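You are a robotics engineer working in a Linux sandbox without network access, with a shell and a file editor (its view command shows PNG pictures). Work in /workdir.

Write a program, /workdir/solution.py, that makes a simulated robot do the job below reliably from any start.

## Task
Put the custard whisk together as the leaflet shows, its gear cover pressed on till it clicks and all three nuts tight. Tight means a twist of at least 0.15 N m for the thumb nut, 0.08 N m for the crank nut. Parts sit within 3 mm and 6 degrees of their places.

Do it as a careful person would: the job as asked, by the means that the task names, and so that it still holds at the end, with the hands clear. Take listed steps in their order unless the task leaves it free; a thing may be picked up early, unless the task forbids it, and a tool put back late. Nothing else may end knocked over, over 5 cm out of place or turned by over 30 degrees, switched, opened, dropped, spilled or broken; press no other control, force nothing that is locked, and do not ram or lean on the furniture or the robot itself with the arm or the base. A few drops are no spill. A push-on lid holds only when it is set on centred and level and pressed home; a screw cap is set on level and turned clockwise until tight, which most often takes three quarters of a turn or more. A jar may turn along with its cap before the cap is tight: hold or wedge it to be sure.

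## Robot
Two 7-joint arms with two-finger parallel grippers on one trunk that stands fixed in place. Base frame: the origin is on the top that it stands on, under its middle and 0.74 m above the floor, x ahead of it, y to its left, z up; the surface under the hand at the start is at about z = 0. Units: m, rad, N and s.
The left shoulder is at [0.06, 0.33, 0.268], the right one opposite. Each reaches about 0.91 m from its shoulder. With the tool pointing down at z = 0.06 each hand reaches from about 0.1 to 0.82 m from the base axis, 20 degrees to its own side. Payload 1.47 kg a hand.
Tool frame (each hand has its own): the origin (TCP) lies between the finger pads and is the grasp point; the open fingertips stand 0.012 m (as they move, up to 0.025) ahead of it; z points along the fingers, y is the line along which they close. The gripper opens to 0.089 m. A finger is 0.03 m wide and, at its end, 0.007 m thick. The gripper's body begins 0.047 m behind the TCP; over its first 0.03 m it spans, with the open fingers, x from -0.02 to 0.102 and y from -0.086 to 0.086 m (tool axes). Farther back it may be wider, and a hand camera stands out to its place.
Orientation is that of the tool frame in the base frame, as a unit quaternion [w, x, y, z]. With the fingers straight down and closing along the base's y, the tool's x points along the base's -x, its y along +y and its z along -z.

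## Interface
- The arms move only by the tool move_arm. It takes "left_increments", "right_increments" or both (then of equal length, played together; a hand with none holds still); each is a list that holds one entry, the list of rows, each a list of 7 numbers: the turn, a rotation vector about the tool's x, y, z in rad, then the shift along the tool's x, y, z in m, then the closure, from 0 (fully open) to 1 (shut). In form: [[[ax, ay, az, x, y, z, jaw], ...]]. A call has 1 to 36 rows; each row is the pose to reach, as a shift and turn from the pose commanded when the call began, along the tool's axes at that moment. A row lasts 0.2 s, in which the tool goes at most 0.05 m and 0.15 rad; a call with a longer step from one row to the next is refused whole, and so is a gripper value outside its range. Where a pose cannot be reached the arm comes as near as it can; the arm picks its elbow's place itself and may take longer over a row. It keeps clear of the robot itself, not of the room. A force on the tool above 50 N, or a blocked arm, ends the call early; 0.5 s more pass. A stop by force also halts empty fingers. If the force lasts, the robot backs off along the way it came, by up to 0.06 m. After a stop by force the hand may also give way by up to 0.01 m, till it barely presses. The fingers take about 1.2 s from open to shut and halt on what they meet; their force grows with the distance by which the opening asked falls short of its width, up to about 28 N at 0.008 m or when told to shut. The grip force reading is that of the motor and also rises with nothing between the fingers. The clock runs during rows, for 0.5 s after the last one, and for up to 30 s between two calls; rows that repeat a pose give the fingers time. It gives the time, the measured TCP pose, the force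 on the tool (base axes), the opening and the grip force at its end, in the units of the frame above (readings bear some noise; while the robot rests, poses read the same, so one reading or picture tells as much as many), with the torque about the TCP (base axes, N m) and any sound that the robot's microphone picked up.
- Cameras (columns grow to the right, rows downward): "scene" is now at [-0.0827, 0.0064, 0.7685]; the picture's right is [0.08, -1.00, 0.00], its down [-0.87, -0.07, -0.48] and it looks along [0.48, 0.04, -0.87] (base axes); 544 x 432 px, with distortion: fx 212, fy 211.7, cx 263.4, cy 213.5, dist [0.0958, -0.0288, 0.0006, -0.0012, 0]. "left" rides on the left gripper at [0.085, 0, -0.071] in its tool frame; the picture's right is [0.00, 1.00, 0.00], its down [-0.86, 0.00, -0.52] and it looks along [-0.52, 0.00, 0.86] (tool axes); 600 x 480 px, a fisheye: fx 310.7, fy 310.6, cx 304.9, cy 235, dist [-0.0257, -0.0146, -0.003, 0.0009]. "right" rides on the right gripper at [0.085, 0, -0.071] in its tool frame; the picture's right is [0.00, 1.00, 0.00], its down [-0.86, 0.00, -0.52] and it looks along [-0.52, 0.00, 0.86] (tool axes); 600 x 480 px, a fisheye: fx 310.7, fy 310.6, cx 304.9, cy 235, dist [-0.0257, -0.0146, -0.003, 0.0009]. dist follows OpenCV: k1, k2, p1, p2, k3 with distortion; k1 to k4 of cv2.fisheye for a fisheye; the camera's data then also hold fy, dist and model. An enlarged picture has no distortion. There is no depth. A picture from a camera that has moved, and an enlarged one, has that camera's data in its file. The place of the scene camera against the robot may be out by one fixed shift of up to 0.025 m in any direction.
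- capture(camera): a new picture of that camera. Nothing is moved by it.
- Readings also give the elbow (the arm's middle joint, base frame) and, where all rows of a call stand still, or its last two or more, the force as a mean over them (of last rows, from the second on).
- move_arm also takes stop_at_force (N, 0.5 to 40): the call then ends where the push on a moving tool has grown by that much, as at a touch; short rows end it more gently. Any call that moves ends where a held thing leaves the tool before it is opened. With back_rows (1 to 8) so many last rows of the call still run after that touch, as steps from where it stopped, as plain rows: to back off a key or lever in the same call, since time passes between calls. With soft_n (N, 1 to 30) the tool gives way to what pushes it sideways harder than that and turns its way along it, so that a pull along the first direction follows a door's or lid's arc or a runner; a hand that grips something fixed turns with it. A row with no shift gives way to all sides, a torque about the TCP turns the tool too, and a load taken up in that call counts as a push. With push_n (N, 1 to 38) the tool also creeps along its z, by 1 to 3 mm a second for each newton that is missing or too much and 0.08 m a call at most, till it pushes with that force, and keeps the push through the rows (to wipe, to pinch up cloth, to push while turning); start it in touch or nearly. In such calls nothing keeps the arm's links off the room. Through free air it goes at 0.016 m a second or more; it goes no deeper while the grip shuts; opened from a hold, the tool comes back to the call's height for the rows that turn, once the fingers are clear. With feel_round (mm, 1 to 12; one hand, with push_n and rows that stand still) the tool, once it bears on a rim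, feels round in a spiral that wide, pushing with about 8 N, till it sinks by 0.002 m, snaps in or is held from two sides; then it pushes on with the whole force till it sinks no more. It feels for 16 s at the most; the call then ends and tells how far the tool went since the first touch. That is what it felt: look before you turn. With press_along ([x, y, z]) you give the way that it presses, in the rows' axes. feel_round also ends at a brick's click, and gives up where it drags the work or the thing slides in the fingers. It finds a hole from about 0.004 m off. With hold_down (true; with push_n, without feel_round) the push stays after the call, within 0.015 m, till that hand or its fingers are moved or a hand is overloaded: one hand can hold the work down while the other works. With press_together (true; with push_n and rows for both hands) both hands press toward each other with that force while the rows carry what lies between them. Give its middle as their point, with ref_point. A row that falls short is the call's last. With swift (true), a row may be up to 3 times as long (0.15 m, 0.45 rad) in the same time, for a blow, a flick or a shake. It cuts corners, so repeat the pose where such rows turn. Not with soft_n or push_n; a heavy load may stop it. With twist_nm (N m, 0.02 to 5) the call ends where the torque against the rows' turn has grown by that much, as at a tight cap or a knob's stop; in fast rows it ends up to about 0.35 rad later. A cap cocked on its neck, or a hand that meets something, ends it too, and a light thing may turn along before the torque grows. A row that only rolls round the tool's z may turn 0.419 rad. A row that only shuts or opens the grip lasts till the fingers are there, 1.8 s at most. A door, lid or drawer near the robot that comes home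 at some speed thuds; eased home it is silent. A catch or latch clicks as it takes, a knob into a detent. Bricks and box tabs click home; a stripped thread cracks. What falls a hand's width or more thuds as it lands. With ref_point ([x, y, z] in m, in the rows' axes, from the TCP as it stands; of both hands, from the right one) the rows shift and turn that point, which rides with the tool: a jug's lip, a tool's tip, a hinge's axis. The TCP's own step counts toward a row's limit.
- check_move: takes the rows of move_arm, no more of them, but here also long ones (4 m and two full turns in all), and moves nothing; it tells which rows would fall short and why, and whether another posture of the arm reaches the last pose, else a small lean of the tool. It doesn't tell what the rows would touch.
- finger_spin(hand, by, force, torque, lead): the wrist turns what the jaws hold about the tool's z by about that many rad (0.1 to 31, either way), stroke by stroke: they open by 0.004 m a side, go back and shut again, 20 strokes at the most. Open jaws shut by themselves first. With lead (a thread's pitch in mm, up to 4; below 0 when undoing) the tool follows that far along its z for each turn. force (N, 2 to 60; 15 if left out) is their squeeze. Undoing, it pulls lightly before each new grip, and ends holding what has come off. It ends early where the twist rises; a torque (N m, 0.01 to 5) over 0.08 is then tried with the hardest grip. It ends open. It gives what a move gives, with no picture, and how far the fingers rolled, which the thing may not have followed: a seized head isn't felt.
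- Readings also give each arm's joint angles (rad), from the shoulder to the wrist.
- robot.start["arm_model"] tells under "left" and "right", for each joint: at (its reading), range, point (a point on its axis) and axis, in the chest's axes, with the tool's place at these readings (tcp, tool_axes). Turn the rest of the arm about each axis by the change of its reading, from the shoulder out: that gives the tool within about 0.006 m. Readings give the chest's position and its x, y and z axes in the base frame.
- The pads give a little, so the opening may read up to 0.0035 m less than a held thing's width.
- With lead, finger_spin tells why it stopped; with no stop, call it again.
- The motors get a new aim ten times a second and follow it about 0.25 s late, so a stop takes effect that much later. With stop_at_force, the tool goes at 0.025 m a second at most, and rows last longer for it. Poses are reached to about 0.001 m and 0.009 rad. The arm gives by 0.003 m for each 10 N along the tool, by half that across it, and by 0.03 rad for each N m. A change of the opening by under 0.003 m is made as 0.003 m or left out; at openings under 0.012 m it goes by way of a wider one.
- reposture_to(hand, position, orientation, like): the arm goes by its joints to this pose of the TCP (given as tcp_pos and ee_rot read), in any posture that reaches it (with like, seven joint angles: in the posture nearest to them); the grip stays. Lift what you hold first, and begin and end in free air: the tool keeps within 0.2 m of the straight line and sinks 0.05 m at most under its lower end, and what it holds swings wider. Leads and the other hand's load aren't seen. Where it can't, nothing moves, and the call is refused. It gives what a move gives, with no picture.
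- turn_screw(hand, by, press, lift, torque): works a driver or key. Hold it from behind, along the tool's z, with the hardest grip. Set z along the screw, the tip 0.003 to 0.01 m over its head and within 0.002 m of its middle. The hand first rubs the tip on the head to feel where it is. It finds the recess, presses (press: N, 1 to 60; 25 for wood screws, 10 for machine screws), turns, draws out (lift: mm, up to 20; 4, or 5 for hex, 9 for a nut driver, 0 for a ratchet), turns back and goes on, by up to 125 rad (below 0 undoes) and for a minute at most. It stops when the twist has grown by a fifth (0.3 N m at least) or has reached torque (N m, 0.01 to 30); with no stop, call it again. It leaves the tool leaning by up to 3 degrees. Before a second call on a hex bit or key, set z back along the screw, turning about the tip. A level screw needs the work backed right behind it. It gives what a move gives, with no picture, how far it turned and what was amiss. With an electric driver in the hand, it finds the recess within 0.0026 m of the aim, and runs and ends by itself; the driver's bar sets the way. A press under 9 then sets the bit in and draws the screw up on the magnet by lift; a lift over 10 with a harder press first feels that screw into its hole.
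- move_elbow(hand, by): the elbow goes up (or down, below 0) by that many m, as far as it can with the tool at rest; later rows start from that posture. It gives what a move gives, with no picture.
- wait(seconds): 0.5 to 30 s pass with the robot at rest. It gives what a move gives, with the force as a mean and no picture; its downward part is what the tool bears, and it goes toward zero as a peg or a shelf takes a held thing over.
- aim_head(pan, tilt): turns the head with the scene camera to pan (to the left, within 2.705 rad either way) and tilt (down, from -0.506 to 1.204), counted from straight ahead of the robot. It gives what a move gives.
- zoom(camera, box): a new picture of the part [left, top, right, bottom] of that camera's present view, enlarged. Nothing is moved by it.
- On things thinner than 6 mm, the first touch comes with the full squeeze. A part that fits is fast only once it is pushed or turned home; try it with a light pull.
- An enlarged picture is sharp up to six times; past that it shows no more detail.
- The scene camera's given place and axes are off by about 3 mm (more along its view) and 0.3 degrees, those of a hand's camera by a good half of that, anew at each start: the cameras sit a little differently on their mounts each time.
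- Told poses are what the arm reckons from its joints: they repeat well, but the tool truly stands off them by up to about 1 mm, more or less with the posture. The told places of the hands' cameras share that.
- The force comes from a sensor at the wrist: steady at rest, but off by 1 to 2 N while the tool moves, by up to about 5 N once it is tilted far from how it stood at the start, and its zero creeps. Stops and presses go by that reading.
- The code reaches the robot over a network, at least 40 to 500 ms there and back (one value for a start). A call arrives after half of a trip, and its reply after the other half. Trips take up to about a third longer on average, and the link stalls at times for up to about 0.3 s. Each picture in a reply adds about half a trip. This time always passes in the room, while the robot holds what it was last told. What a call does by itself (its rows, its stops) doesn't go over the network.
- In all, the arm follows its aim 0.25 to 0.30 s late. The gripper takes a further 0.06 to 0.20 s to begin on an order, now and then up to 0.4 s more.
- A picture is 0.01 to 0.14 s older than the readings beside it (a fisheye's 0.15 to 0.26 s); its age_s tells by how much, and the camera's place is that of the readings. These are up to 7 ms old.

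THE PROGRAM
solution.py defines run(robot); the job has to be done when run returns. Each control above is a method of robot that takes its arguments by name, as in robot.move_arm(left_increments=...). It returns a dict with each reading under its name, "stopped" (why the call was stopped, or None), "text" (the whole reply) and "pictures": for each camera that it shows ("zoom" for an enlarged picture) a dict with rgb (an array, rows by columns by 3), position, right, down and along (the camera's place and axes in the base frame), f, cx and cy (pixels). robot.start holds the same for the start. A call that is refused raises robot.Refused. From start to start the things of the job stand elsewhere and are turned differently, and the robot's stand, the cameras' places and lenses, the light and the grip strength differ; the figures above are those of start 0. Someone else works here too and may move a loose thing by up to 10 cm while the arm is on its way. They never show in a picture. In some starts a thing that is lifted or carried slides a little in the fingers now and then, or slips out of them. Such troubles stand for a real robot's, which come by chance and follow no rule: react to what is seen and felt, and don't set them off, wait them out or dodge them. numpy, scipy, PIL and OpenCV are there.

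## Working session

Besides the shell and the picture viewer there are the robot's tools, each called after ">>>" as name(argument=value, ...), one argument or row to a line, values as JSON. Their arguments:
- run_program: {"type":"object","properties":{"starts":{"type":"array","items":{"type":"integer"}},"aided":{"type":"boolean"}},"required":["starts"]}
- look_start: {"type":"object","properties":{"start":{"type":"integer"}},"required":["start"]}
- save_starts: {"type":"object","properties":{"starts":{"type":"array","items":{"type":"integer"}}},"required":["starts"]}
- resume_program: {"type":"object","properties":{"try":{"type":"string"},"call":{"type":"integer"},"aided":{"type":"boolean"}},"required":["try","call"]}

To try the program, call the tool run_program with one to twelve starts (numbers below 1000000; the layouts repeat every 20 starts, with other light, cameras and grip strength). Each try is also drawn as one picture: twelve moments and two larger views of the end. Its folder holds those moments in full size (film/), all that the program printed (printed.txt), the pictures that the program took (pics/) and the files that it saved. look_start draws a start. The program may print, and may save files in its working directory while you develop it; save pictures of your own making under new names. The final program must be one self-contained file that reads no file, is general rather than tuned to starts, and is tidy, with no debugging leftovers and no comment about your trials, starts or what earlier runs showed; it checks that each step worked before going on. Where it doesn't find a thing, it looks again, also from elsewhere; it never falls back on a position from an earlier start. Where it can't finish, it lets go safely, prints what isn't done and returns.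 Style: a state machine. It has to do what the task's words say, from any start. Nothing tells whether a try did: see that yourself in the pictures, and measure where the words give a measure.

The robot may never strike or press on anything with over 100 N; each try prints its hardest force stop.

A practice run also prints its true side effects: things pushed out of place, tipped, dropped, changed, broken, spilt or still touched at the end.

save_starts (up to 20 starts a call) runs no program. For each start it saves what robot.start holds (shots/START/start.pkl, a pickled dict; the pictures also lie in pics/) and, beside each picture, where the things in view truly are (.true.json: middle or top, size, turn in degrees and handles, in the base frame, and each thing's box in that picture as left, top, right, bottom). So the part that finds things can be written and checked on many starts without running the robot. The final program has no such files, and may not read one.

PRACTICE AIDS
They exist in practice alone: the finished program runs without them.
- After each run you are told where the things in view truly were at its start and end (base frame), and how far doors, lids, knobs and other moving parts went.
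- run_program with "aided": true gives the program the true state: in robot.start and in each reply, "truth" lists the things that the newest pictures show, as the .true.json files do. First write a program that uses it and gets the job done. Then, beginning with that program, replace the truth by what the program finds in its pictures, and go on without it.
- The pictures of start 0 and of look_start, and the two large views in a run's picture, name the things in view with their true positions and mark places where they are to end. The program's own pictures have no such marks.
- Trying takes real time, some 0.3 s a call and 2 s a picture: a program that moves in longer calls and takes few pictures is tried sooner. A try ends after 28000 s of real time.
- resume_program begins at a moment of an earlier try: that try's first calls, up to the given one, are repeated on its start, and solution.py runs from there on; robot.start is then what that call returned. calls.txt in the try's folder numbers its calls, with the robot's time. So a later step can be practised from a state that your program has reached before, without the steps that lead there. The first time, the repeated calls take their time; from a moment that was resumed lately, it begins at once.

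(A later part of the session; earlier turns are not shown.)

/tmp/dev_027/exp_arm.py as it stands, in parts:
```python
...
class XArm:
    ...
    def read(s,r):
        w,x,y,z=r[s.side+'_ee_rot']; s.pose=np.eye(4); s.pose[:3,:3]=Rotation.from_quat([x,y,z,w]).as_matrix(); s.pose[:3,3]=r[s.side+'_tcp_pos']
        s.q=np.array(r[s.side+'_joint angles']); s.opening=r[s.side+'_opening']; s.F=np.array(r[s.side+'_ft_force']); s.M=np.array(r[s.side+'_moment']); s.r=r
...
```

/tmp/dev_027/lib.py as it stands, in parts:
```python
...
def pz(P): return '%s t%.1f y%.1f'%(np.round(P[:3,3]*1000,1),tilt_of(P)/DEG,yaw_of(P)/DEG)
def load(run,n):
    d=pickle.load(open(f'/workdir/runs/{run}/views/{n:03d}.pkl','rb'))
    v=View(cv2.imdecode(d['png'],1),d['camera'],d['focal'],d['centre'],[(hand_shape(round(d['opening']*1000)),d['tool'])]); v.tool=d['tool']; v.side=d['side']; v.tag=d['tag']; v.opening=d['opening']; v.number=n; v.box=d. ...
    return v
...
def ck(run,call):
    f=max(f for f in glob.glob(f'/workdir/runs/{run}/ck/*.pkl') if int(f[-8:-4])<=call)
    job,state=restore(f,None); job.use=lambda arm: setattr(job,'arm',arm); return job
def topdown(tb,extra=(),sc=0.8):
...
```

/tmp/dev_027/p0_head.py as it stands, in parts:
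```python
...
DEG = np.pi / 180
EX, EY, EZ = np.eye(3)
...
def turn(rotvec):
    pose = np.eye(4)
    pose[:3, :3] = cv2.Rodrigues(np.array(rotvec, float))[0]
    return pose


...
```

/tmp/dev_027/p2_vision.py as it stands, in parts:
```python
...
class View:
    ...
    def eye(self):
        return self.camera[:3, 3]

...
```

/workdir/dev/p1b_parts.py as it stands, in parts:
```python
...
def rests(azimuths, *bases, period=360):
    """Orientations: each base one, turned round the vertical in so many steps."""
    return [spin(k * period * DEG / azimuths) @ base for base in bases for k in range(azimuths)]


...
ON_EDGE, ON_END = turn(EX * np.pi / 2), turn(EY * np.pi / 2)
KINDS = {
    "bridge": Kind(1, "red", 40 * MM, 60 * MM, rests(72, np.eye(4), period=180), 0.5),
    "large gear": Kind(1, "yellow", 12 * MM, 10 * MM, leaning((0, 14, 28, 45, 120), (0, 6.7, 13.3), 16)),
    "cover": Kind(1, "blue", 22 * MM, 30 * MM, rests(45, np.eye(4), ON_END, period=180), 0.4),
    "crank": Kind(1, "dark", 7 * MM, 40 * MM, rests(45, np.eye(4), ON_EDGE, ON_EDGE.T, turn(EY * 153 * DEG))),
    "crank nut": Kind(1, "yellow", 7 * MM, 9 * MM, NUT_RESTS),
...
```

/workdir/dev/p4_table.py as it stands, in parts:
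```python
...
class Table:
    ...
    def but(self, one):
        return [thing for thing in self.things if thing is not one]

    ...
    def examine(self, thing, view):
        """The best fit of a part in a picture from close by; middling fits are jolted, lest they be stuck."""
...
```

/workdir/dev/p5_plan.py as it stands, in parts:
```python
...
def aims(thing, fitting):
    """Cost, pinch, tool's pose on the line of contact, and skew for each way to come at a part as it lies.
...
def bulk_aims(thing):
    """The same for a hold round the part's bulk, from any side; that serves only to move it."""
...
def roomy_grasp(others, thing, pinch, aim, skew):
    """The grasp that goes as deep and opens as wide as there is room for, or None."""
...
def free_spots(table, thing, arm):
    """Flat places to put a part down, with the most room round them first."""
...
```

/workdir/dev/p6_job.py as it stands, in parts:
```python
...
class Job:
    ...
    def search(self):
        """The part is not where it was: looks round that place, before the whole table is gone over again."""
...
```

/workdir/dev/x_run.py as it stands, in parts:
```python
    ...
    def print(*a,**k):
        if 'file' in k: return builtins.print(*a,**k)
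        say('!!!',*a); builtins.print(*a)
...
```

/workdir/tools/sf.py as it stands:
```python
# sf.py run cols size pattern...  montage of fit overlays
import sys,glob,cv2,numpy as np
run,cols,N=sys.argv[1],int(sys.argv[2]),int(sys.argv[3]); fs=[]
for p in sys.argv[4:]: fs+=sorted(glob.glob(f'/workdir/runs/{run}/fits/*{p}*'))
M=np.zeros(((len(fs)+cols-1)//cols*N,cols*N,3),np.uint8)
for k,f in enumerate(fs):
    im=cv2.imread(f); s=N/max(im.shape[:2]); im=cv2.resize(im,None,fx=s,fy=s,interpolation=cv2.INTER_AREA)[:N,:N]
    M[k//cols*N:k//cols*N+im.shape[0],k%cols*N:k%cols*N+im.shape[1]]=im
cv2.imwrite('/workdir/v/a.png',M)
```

```bash
cd /workdir && grep -n -E "look cover|==|!!!" runs/029_start121/log.txt | head -70; cat > /tmp/t5.py <<'E'
exec(open('/workdir/dev/lib.py').read())
run='029_start121'
import re
log=open(f'runs/{run}/log.txt').read()
opts={'flat':rests(45,np.eye(4),period=180),'flat+end':rests(45,np.eye(4),ON_END,period=180),
 'tilted':rests(45,np.eye(4),period=180)+rests(60,turn(EX*14*DEG),turn(EX*28*DEG),turn(EY*12*DEG),turn(EY*24*DEG))}
for n in (34,35,36,38,39,52,54,55,56,69):
    call=int(re.search(r'#(\d+) zoom %d '%n,log).group(1)); job=ck(run,call); v=load(run,n); v.white=[a for a in job.arms if a.side==v.side][0].white
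    th=job.thing; out=[]
    for k,r in opts.items():
        KINDS['cover'].rests=r; t=time.time(); f=job.table.examine(th,v); out.append('%s %.2f %s %.1fs'%(k,f.score,pz(f.pose),time.time()-t))
    print(n,' | '.join(out))
E
OMP_NUM_THREADS=1 python3 /tmp/t5.py
```

```text
1:[   0] == survey beater call 0
57:[ 141] == choose beater call 28
58:[ 141] == verify cover call 28
68:[ 240] == search cover call 37
69:[ 240] !!! cover: the beater is not where it was
77:[ 261] == choose cover call 40
78:[ 261] == look cover call 40
83:[ 281]    look cover [0.69] [ 327.3 -136.2   10.7] t0.2 y143.5
85:[ 281] == plan cover call 46
87:[ 283] == approach cover call 46
93:[ 292] == take cover call 50
98:[ 302] == carry cover call 54
102:[ 311] !!! cover: practice drop at [ 0.3  -0.18  0.15]
103:[ 311] == recover cover call 59
106:[ 314] == search cover call 61
107:[ 314] !!! cover: the cover is not where it was
108:[ 314] == survey cover call 61
133:[ 362] == choose cover call 89
134:[ 362] == verify cover call 89
137:[ 380]    look cover [0.39] [ 170.6 -161.9    0.4] t2.1 y163.4
143:[ 408]    look cover [0.48] [ 216.8 -182.1   93.6] t79.3 y79.8
149:[ 437]    look cover [0.29] [ 177.8 -160.6   11.3] t18.7 y163.5
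151:[ 437] == search cover call 104
152:[ 437] !!! cover: the cover is not where it was
156:[ 449] == choose cover call 107
157:[ 449] == look cover call 107
160:[ 462]    look cover [0.34] [ 111.3 -164.2   12.7] t0.5 y163.4
164:[ 479]    look cover [0.18] [ 101.5 -131.1   59.3] t88.9 y-5.5
165:[ 479] == search cover call 113
166:[ 479] !!! cover: the cover is not where it was
167:[ 479] == survey cover call 113
190:[ 530] == choose cover call 141
191:[ 530] == verify cover call 141
194:[ 546]    look cover [0.22] [127.2 -57.4  79.9] t93.4 y1.6
195:[ 546] == search cover call 144
196:[ 546] !!! cover: the cover is not where it was
200:[ 556] == choose cover call 147
201:[ 556] == look cover call 147
204:[ 575]    look cover [0.31] [ 186.1 -142.4   24.4] t6.2 y163.1
210:[ 600]    look cover [0.3] [ 186.1 -134.2    2.9] t2.2 y163.6
216:[ 621]    look cover [0.39] [ 178.1 -158.5   14.8] t6.4 y163.6
218:[ 622] == search cover call 162
219:[ 622] !!! cover: the cover is not where it was
220:[ 622] == survey cover call 162
243:[ 669] == choose cover call 188
244:[ 669] == look cover call 188
247:[ 684]    look cover [0.16] [310.5 103.1  60.4] t95.9 y163.7
248:[ 684] == search cover call 191
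249:[ 684] !!! cover: the cover is not where it was
256:[ 702] == survey cover call 197
279:[ 744] == choose cover call 223
280:[ 744] == look cover call 223
283:[ 759]    look cover [0.41] [ 179.9 -155.6   16. ] t10.1 y162.5
287:[ 772]    look cover [0.3] [ 213.6 -157.4   79.3] t95.7 y74.3
293:[ 791]    look cover [0.28] [ 209.9 -166.3   71.4] t88.5 y74.4
295:[ 791] == search cover call 235
296:[ 791] !!! cover: the cover is not where it was
297:[ 791] == survey cover call 235
319:[ 834] == choose cover call 261
320:[ 834] == look cover call 261
323:[ 850]    look cover [0.43] [ 179.1 -160.3   10.8] t4.1 y163.4
327:[ 863]    look cover [0.52] [ 213.  -164.7   72.5] t91.6 y77.5
331:[ 878]    look cover [0.34] [ 186.  -136.6    8.5] t2.4 y164.3
333:[ 878] == search cover call 270
334:[ 878] !!! cover: the cover is not where it was
340:[ 895] == choose cover call 274
341:[ 895] == look cover call 274
344:[ 906]    look cover [0.56] [ 150.3 -147.    65.6] t90.5 y72.5
348:[ 921]    look cover [0.33] [ 169.4 -152.1    6.6] t1.5 y163.5
352:[ 934]    look cover [0.43] [ 213.4 -163.    73.2] t92.5 y76.0
34 flat 0.39 [ 170.6 -161.9    0.4] t2.1 y163.4 3.9s | flat+end 0.39 [ 170.6 -161.9    0.4] t2.1 y163.4 4.4s | tilted 0.40 [ 183.3 -146.3   27.4] t25.4 y-17.0 3.1s
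35 flat 0.17 [ 162.3 -119.7   16.3] t13.2 y161.9 1.8s | flat+end 0.48 [ 216.8 -182.1   93.5] t79.3 y79.7 2.7s | tilted 0.28 [ 195.2 -182.3   21.6] t30.7 y91.2 3.0s
36 flat 0.37 [ 180.1 -146.3    6.8] t9.2 y163.2 2.3s | flat+end 0.37 [ 180.1 -146.3    6.8] t9.2 y163.2 3.3s | tilted 0.51 [ 180.  -147.1   12.7] t36.4 y-17.4 2.0s
38 flat 0.34 [ 111.3 -164.2   12.7] t0.5 y163.4 4.2s | flat+end 0.34 [ 111.3 -164.2   12.7] t0.5 y163.4 2.7s | tilted 0.34 [ 111.3 -164.2   12.7] t0.5 y163.4 3.2s
39 flat 0.15 [  92.7 -182.8    4.8] t3.2 y74.2 2.2s | flat+end 0.18 [ 101.5 -131.1   59.3] t88.9 y-5.5 2.1s | tilted 0.29 [ 144.  -136.8   17.8] t32.7 y-16.4 3.4s
52 flat 0.25 [ 189.2 -124.6   13. ] t2.1 y164.4 2.9s | flat+end 0.22 [127.2 -57.4  79.9] t93.4 y1.6 1.5s | tilted 0.26 [ 161.  -121.8   36.9] t20.5 y-107.1 3.3s
54 flat 0.31 [ 186.1 -142.4   24.4] t6.2 y163.1 2.6s | flat+end 0.31 [ 186.1 -142.4   24.4] t6.2 y163.1 2.8s | tilted 0.43 [ 178.6 -145.3   23.8] t28.8 y-16.5 3.2s
55 flat 0.26 [ 186.7 -125.8   11.9] t19.1 y162.4 3.1s | flat+end 0.31 [ 210.  -169.1   64.9] t84.0 y75.9 2.9s | tilted 0.39 [ 180.7 -137.9   16.9] t33.0 y163.9 2.7s
56 flat 0.43 [ 176.5 -152.1   21.4] t6.2 y162.9 3.1s | flat+end 0.43 [ 176.5 -152.1   21.4] t6.2 y162.9 3.1s | tilted 0.46 [ 175.3 -159.    18.1] t31.8 y163.5 3.7s
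69 flat 0.24 [297.7 166.7   1.6] t6.5 y84.8 2.7s | flat+end 0.16 [310.5 103.1  60.4] t95.9 y163.7 2.6s | tilted 0.31 [234.6 195.3  10.2] t35.5 y-0.1 4.8s
```

```bash
cd /workdir && python3 tools/sf.py 029_start121 4 400 034_ 035_ 036_ 038_ 054_ 055_ 056_ 084_ && tail -5 runs/029_start121/printed.txt
```

```text
cover: the cover does not lie as it did
cover: the cover is not where it was
cover: the cover is not where it was
cover: it was not found
Not done: cover
```

View /workdir/v/a.png

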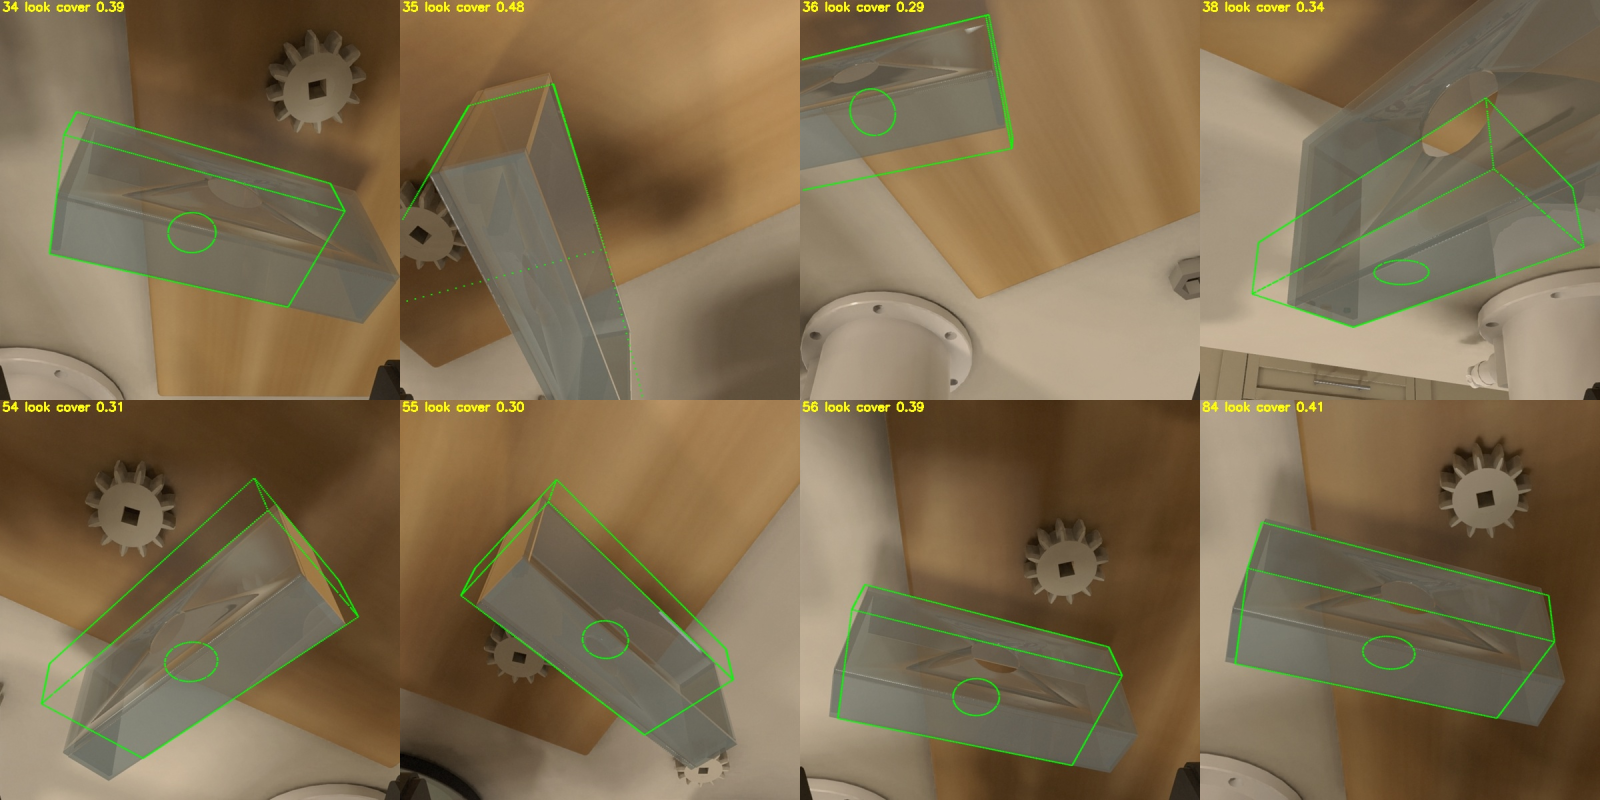

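```bash
cd /workdir && cat /tmp/ed.py; grep -n -E "look cover|==|!!!|hole" runs/029_start123/log.txt | head -50; cat > /tmp/t6.py <<'E'
exec(open('/workdir/dev/lib.py').read())
job=ck('029_start123',101); tb=job.table; th=job.thing; print(th.kind,pz(th.pose))
for a in job.arms: print(a.side,len(a.refused),[np.round(s,2) for s in free_spots(tb,th,a)])
A=list(aims(th,False)); B=list(bulk_aims(th)); print(len(A),len(B))
print(sum(roomy_grasp(tb.but(th),th,p,a,s) is not None for c,p,a,s in A),sum(roomy_grasp(tb.but(th),th,p,a,s) is not None for c,p,a,s in B))
cv2.imwrite('v/a.png',topdown(tb))
E
OMP_NUM_THREADS=1 python3 /tmp/t6.py
```

```text
def sub(f,a,b,n=1):
    f='/workdir/dev/'+f; s=open(f).read(); assert s.count(a)==n,(f,a,s.count(a)); open(f,'w').write(s.replace(a,b))
1:[   0] == survey beater call 0
58:[ 142] == choose beater call 28
59:[ 142] == look cover call 28
62:[ 172]    look cover [0.66] [ 449.5 -116.6   10.9] t0.1 y96.3
63:[ 172]    hole 0.50 0.02 [0.] [ 449.5 -116.6   10.9] t0.1 y96.3
64:[ 172] == plan cover call 31
66:[ 174] == approach cover call 31
71:[ 183] == take cover call 34
76:[ 191] == carry cover call 38
81:[ 245] !!! cover: practice drop at [0.14 0.14 0.14]
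82:[ 245] == recover cover call 44
85:[ 250] == search cover call 46
86:[ 250] !!! cover: the cover is not where it was
92:[ 268] == choose cover call 52
93:[ 268] == look cover call 52
96:[ 282]    look cover [0.65] [92.2 89.5  0.9] t0.3 y47.5
97:[ 282]    hole 0.52 0.04 [0.] [92.2 89.5  0.9] t0.3 y47.5
98:[ 282] == plan cover call 55
100:[ 284] == approach cover call 55
105:[ 292] == take cover call 58
110:[ 302] == carry cover call 62
115:[ 317] !!! cover: practice drop at [0.16 0.06 0.14]
116:[ 317] == recover cover call 68
119:[ 320] == search cover call 70
120:[ 320] !!! cover: the cover is not where it was
121:[ 320] == survey cover call 70
145:[ 368] == choose cover call 96
146:[ 368] == look cover call 96
150:[ 386]    look cover [0.55] [234.  128.1   1.2] t0.6 y73.2
151:[ 386]    hole 0.01 0.68 [0.] [234.  128.1   1.2] t0.6 y73.2
152:[ 386] == plan cover call 101
153:[ 437] !!! cover: the cover cannot be taken as it lies
154:[ 437] == recover cover call 101
157:[ 457] == choose cover call 103
158:[ 457] == look cover call 103
162:[ 480]    look cover [0.59] [234.5 129.   26.1] t178.4 y-148.2
163:[ 481]    hole 0.75 0.16 [0.] [234.5 129.   26.1] t178.4 y-148.2
164:[ 481] == plan cover call 108
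165:[ 525] !!! cover: the cover cannot be taken as it lies
166:[ 525] == recover cover call 108
169:[ 549] == choose cover call 110
170:[ 549] == look cover call 110
174:[ 569]    look cover [0.55] [233.4 128.6  25.6] t179.6 y171.8
175:[ 570]    hole 0.53 0.11 [0.] [233.4 128.6  25.6] t179.6 y171.8
176:[ 570] == plan cover call 115
177:[ 612] !!! cover: the cover cannot be taken as it lies
178:[ 612] == recover cover call 115
181:[ 633] == choose cover call 117
182:[ 633] == look cover call 117
186:[ 649]    look cover [0.61] [234.6 129.7  26.7] t179.9 y-78.8
cover [234.1 128.2  26.2] t180.0 y-73.2
left 0 [array([0.56, 0.52, 0.  ]), array([0.54, 0.6 , 0.  ]), array([0.16, 0.06, 0.  ]), array([ 0.14, -0.18,  0.  ]), array([ 0.16, -0.02,  0.  ])]
right 0 [array([0.14, 0.14, 0.  ]), array([ 0.56, -0.38,  0.  ]), array([0.16, 0.06, 0.  ]), array([0.18, 0.2 , 0.  ]), array([ 0.16, -0.02,  0.  ])]
72 48
0 0
```

View /workdir/v/a.png

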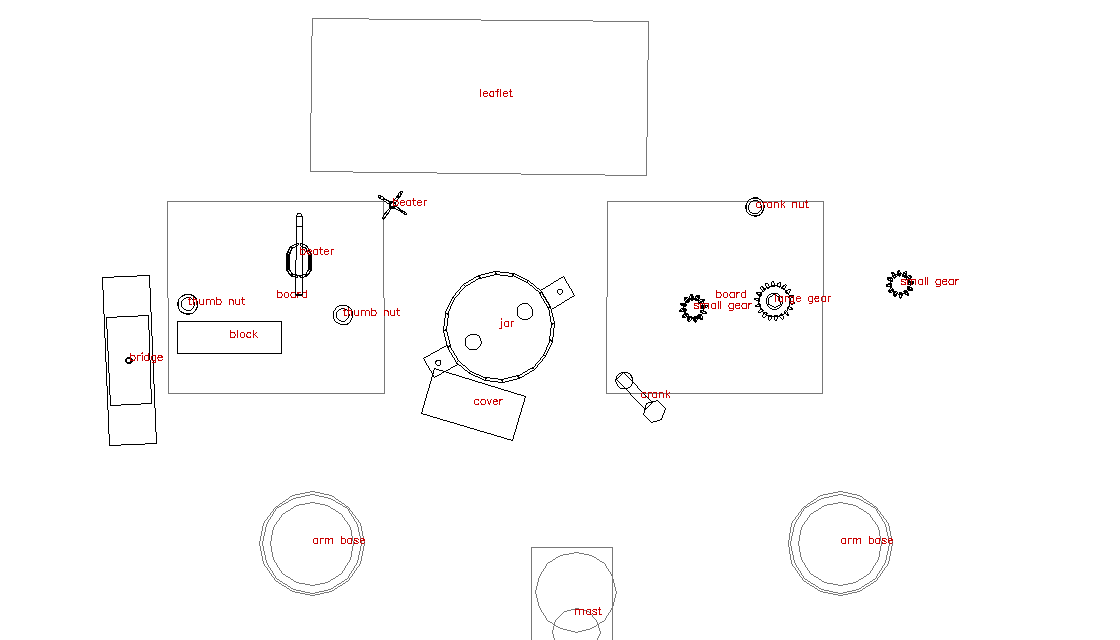

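```bash
cd /workdir && for r in runs/02[01567]_start*; do echo "$(basename $r): $(sort $r/printed.txt | uniq -c | sort -rn | sed 's/^ *//' | tr '\n' ';' | cut -c1-330)"; done
```

```text
020_start43: 1 small gear: the small gear is not where it was;1 small gear: the right arm did not get where it was sent (stopped in row 7 (right hand): the held thing left the tool; the commanded pose is now the measured one);1 beater: the beater does not lie as it did;1 The whisk is together.;
020_start47: 9 bridge: the bridge cannot be taken as it lies;1 dev stop;
020_start50: 1 The whisk is together.;
020_start51: 1 crank nut: the right arm did not get where it was sent (stopped in row 7 (right hand): the held thing left the tool; the commanded pose is now the measured one);1 crank nut: the crank nut is not where it was;1 The whisk is together.;
020_start52: 2 thumb nut: the thumb nut is not where it was;1 thumb nut: the thumb nut does not lie as it did;1 thumb nut: the left arm did not get where it was sent (stopped in row 9 (left hand): the held thing left the tool; the commanded pose is now the measured one);1 thumb nut: the left arm did not get where it was sent (stopped in row 
020_start53: 6 crank: something is in the fingers' way;3 thumb nut: the right arm has no clear way;2 crank: the right arm did not get where it was sent (stopped in row 3 (right hand): the force on the tool changed by as much as was asked; the commanded pose now lies on the row's line, as far along as the tool got);1 dev stop;1 beater: the be
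020_start54: 6 bridge: it was not found;3 bridge: the bridge is not where it was;1 dev stop;1 bridge: it slipped out of the fingers;1 beater: the beater is not where it was;1 beater: the beater does not lie as it did;
020_start55: 1 cover: the cover is not where it was;1 cover: the cover does not lie as it did;1 The whisk is together.;
021_start44: 2 thumb nut: it is not home;1 thumb nut: the thumb nut is not where it was;1 thumb nut: the left arm did not get where it was sent (stopped in row 14 (left hand): the held thing left the tool; the commanded pose is now the measured one);1 large gear: the right arm did not get where it was sent (stopped in row 1 (right hand): the
021_start49: 1 beater: the beater does not lie as it did;1 The whisk is together.;
021_start56: 1 thumb nut: the grasp does not suit it after all;1 The whisk is together.;
021_start58: 1 The whisk is together.;
021_start59: 18 beater: the left arm has no clear way;1 beater: the left arm did not get where it was sent (stopped in row 14 (left hand): the held thing left the tool; the commanded pose is now the measured one);1 beater: the jar is not where it was;1 beater: the jar is not to be seen;1 beater: the beater is not where it was;1 Not done: bea
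021_start67: 8 large gear: there is no place to look from;3 large gear: the large gear cannot be taken as it lies;1 large gear: the left arm did not get where it was sent (stopped in row 6 (left hand): the held thing left the tool; the commanded pose is now the measured one);1 large gear: the large gear is not where it was;1 beater: the left
021_start73: 6 beater: the beater is not where it was;3 thumb nut: the right arm has no clear way;1 beater: the grasp does not suit it after all;1 The whisk is together.;
021_start74: 2 thumb nut: the thumb nut cannot be taken as it lies;1 thumb nut: the grasp does not suit it after all;1 thumb nut: it is not home;1 The whisk is together.;
025_start60: 1 The whisk is together.;
025_start61: 1 beater: the beater is not where it was;1 The whisk is together.;
025_start62: 1 The whisk is together.;
025_start65: 13 thumb nut: there is no place to look from;1 Not done: thumb nut, small gear, small gear, large gear, cover, crank, crank nut;
025_start68: 1 crank: the right arm did not get where it was sent (stopped in row 1 (right hand): the held thing left the tool; the commanded pose is now the measured one);1 crank: the crank is not where it was;1 beater: it does not stay in line with its seat;1 The whisk is together.;
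025_start77: 1 The whisk is together.;
025_start79: 1 thumb nut: the grasp does not suit it after all;1 The whisk is together.;
025_start87: 1 The whisk is together.;
026_start63: 1 thumb nut: it is not home;1 The whisk is together.;
026_start64: 1 The whisk is together.;
026_start66: 1 thumb nut: the thumb nut is not where it was;1 thumb nut: the thumb nut does not lie as it did;1 thumb nut: it is not home;1 beater: the grasp does not suit it after all;1 The whisk is together.;
026_start69: 1 bridge: the left arm did not get where it was sent (stopped in row 1 (left hand): the held thing left the tool; the commanded pose is now the measured one);1 bridge: the bridge is not where it was;1 beater: the left arm did not get where it was sent (stopped in row 2 (left hand): the force on the tool changed by as much as was
026_start72: 13 beater: the left arm did not get where it was sent (stopped in row 5 (left hand): the force on the tool changed by as much as was asked; the commanded pose now lies on the row's line, as far along as the tool got);1 beater: the beater is not where it was;1 Not done: beater, bridge, thumb nut, thumb nut, small gear, small gear
026_start85: 1 small gear: the grasp does not suit it after all;1 The whisk is together.;
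026_start93: 2 thumb nut: the right arm has no clear way;1 thumb nut: the right arm did not get where it was sent (None);1 The whisk is together.;
026_start94: 1 thumb nut: the thumb nut cannot be taken as it lies;1 The whisk is together.;
027_start70: 1 The whisk is together.;
027_start71: 1 large gear: the left arm did not get where it was sent (stopped in row 7 (left hand): the held thing left the tool; the commanded pose is now the measured one);1 large gear: the large gear is not where it was;1 The whisk is together.;
027_start75: 1 The whisk is together.;
027_start76: 1 beater: the beater is not where it was;1 beater: the beater does not lie as it did;1 The whisk is together.;
027_start78: 1 bridge: the left arm did not get where it was sent (stopped in row 5 (left hand): the held thing left the tool; the commanded pose is now the measured one);1 bridge: the bridge is not where it was;1 The whisk is together.;
027_start84: 11 thumb nut: the thumb nut cannot be taken as it lies;2 thumb nut: the thumb nut is not where it was;1 thumb nut: the left arm did not get where it was sent (stopped in row 13 (left hand): the held thing left the tool; the commanded pose is now the measured one);1 bridge: the left arm did not get where it was sent (stopped in r
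027_start89: 1 small gear: the small gear is not where it was;1 small gear: the small gear does not lie as it did;1 The whisk is together.;
027_start92: 1 small gear: the small gear is not where it was;1 small gear: the small gear does not lie as it did;1 The whisk is together.;
```

```bash
cd /workdir && for r in runs/02[2348]_start*; do echo "$(basename $r): $(grep -c 'practice drop' $r/printed.txt) drops; $(grep -E 'SKIPPED|Not done|together' $r/printed.txt | tr '\n' ';') $(grep -c 'cannot be taken' $r/printed.txt) cannot"; done; cat tools/tfuzz.py
```

```text
022_start59: 0 drops;  0 cannot
023_start67: 0 drops; Not done: large gear, cover, crank, crank nut; 1 cannot
024_start67: 0 drops;  0 cannot
028_start101: 7 drops; The whisk is together.; 0 cannot
028_start102: 7 drops; The whisk is together.; 0 cannot
028_start103: 1 drops; Not done: beater, bridge, thumb nut, thumb nut, small gear, small gear, large gear, cover, crank, crank nut; 4 cannot
028_start105: 6 drops; SKIPPED large gear;SKIPPED cover;SKIPPED crank;The whisk is together.; 0 cannot
028_start106: 6 drops; SKIPPED cover;SKIPPED crank;The whisk is together.; 3 cannot
028_start108: 2 drops; Not done: beater, bridge, thumb nut, thumb nut, small gear, small gear, large gear, cover, crank, crank nut; 0 cannot
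028_start113: 6 drops; The whisk is together.; 0 cannot
028_start117: 8 drops; SKIPPED cover;SKIPPED crank;The whisk is together.; 0 cannot
# tfuzz.py seed n: planner only; the step's part is put somewhere hard, upright (beater: lying)
exec(open('/workdir/dev/lib.py').read())
cv2.setNumThreads(1)
say=lambda *a:0
rng=np.random.default_rng(int(sys.argv[1])); n=int(sys.argv[2]); ok=0
runs=[r for r in glob.glob('/workdir/runs/02[5-9]_start*') if os.path.exists(r+'/log.txt') and 'together' in open(r+'/log.txt').read()]
import re
for k in range(n):
    run=runs[rng.integers(len(runs))]
    calls=re.findall(r'== plan (.*) call (\d+)',open(run+'/log.txt').read()); kind,call=calls[rng.integers(len(calls))]
    job=ck(run.split('/')[-1],int(call)); tb=job.table; th=job.thing
    if th.kind!=job.step.kind: continue
    for a in job.arms: a.refused=[]
    th.looks=[]; tilt=98 if kind=='beater' else 0
    if kind=='beater' and not 80<tilt_of(th.pose)/DEG<105: continue
    if kind!='beater' and tilt_of(th.pose)>10*DEG: continue
    R0=placed(th.pose,[0,0,0]); m0=th.middle.copy()
    for _ in range(200):
        if rng.random()<0.5: a=rng.uniform(0,6.28); xy=tb.jar.pose[:2,3]+rng.uniform(0.09,0.16)*np.array([np.cos(a),np.sin(a)])
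        else: a=rng.uniform(0,6.28); xy=m0[:2]+rng.uniform(0.03,0.1)*np.array([np.cos(a),np.sin(a)])
        R=spin(rng.uniform(0,6.28))@R0
        p=np.r_[xy,0]; fls={tb.floor(p+q) for q in circle(0.7*th.shape.radius,0,8)}
        if len(fls)>1 or xy[0]<0.1: continue
        th.pose=shift(p+EZ*(fls.pop()-apply(R,th.shape.corners-th.shape.middle)[:,2].min()))@R@shift(-th.shape.middle)
        if all(o.shape.distance(apply(inverse(o.pose),apply(th.pose,th.shape.skin)))>12*MM for o in tb.but(th) if o.kind!='board') and xy[0]<tb.all('leaflet')[0].pose[0,3]-0.02: break
    else: continue
    out='%s %s %s at %s jar %s:'%(run[-11:],call,kind,np.round(th.middle[:2]*1000),np.round(tb.jar.pose[:2,3]*1000)); t=time.time()
    for rnd in range(4):
        d=0.085+0.5*th.shape.radius
        if not any(c<np.inf for f in (0,0.035,0.08) for c,a,T in job.viewpoints(th,d+f)): out+=' NOVIEW'; break
        try: job.plan()
        except Trouble as e:
            out+=' FAIL'; cv2.imwrite('/workdir/v/fuzz_%s_%d.png'%(sys.argv[1],k),topdown(tb)); pickle.dump((run,call,th.pose),open('/tmp/fuzz_%s_%d.pkl'%(sys.argv[1],k),'wb')); break
        if job.fitting: out+=' fit(%s)'%job.arm.side[0]; ok+=1; break
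        g=job.grasp; c,place=plan_put_down(tb,job.arm,th,g.grip,g.width+RELEASE,list(itertools.product([*better_tilts(th),AS_IT_IS],(False,True))),free_spots(tb,th,job.arm)); th.pose=place@g.grip; tl=tilt_of(th.pose)/DEG
        out+=' %s%s w%.0f p%.0f->t%.0f'%(job.arm.side[0],' bulk'*int(g.pinch.play!=4.5),g.width/MM,np.arctan2(-g.grip[0,2],-g.grip[2,2])/DEG,tl)
        if tl<60 and g.pinch.play==4.5: th.pose=placed(spin(yaw_of(th.pose)),[*th.middle[:2],tb.floor(th.middle)])
    print(k,out,'%.0fs'%(time.time()-t),flush=True)
print('ok',ok)
```

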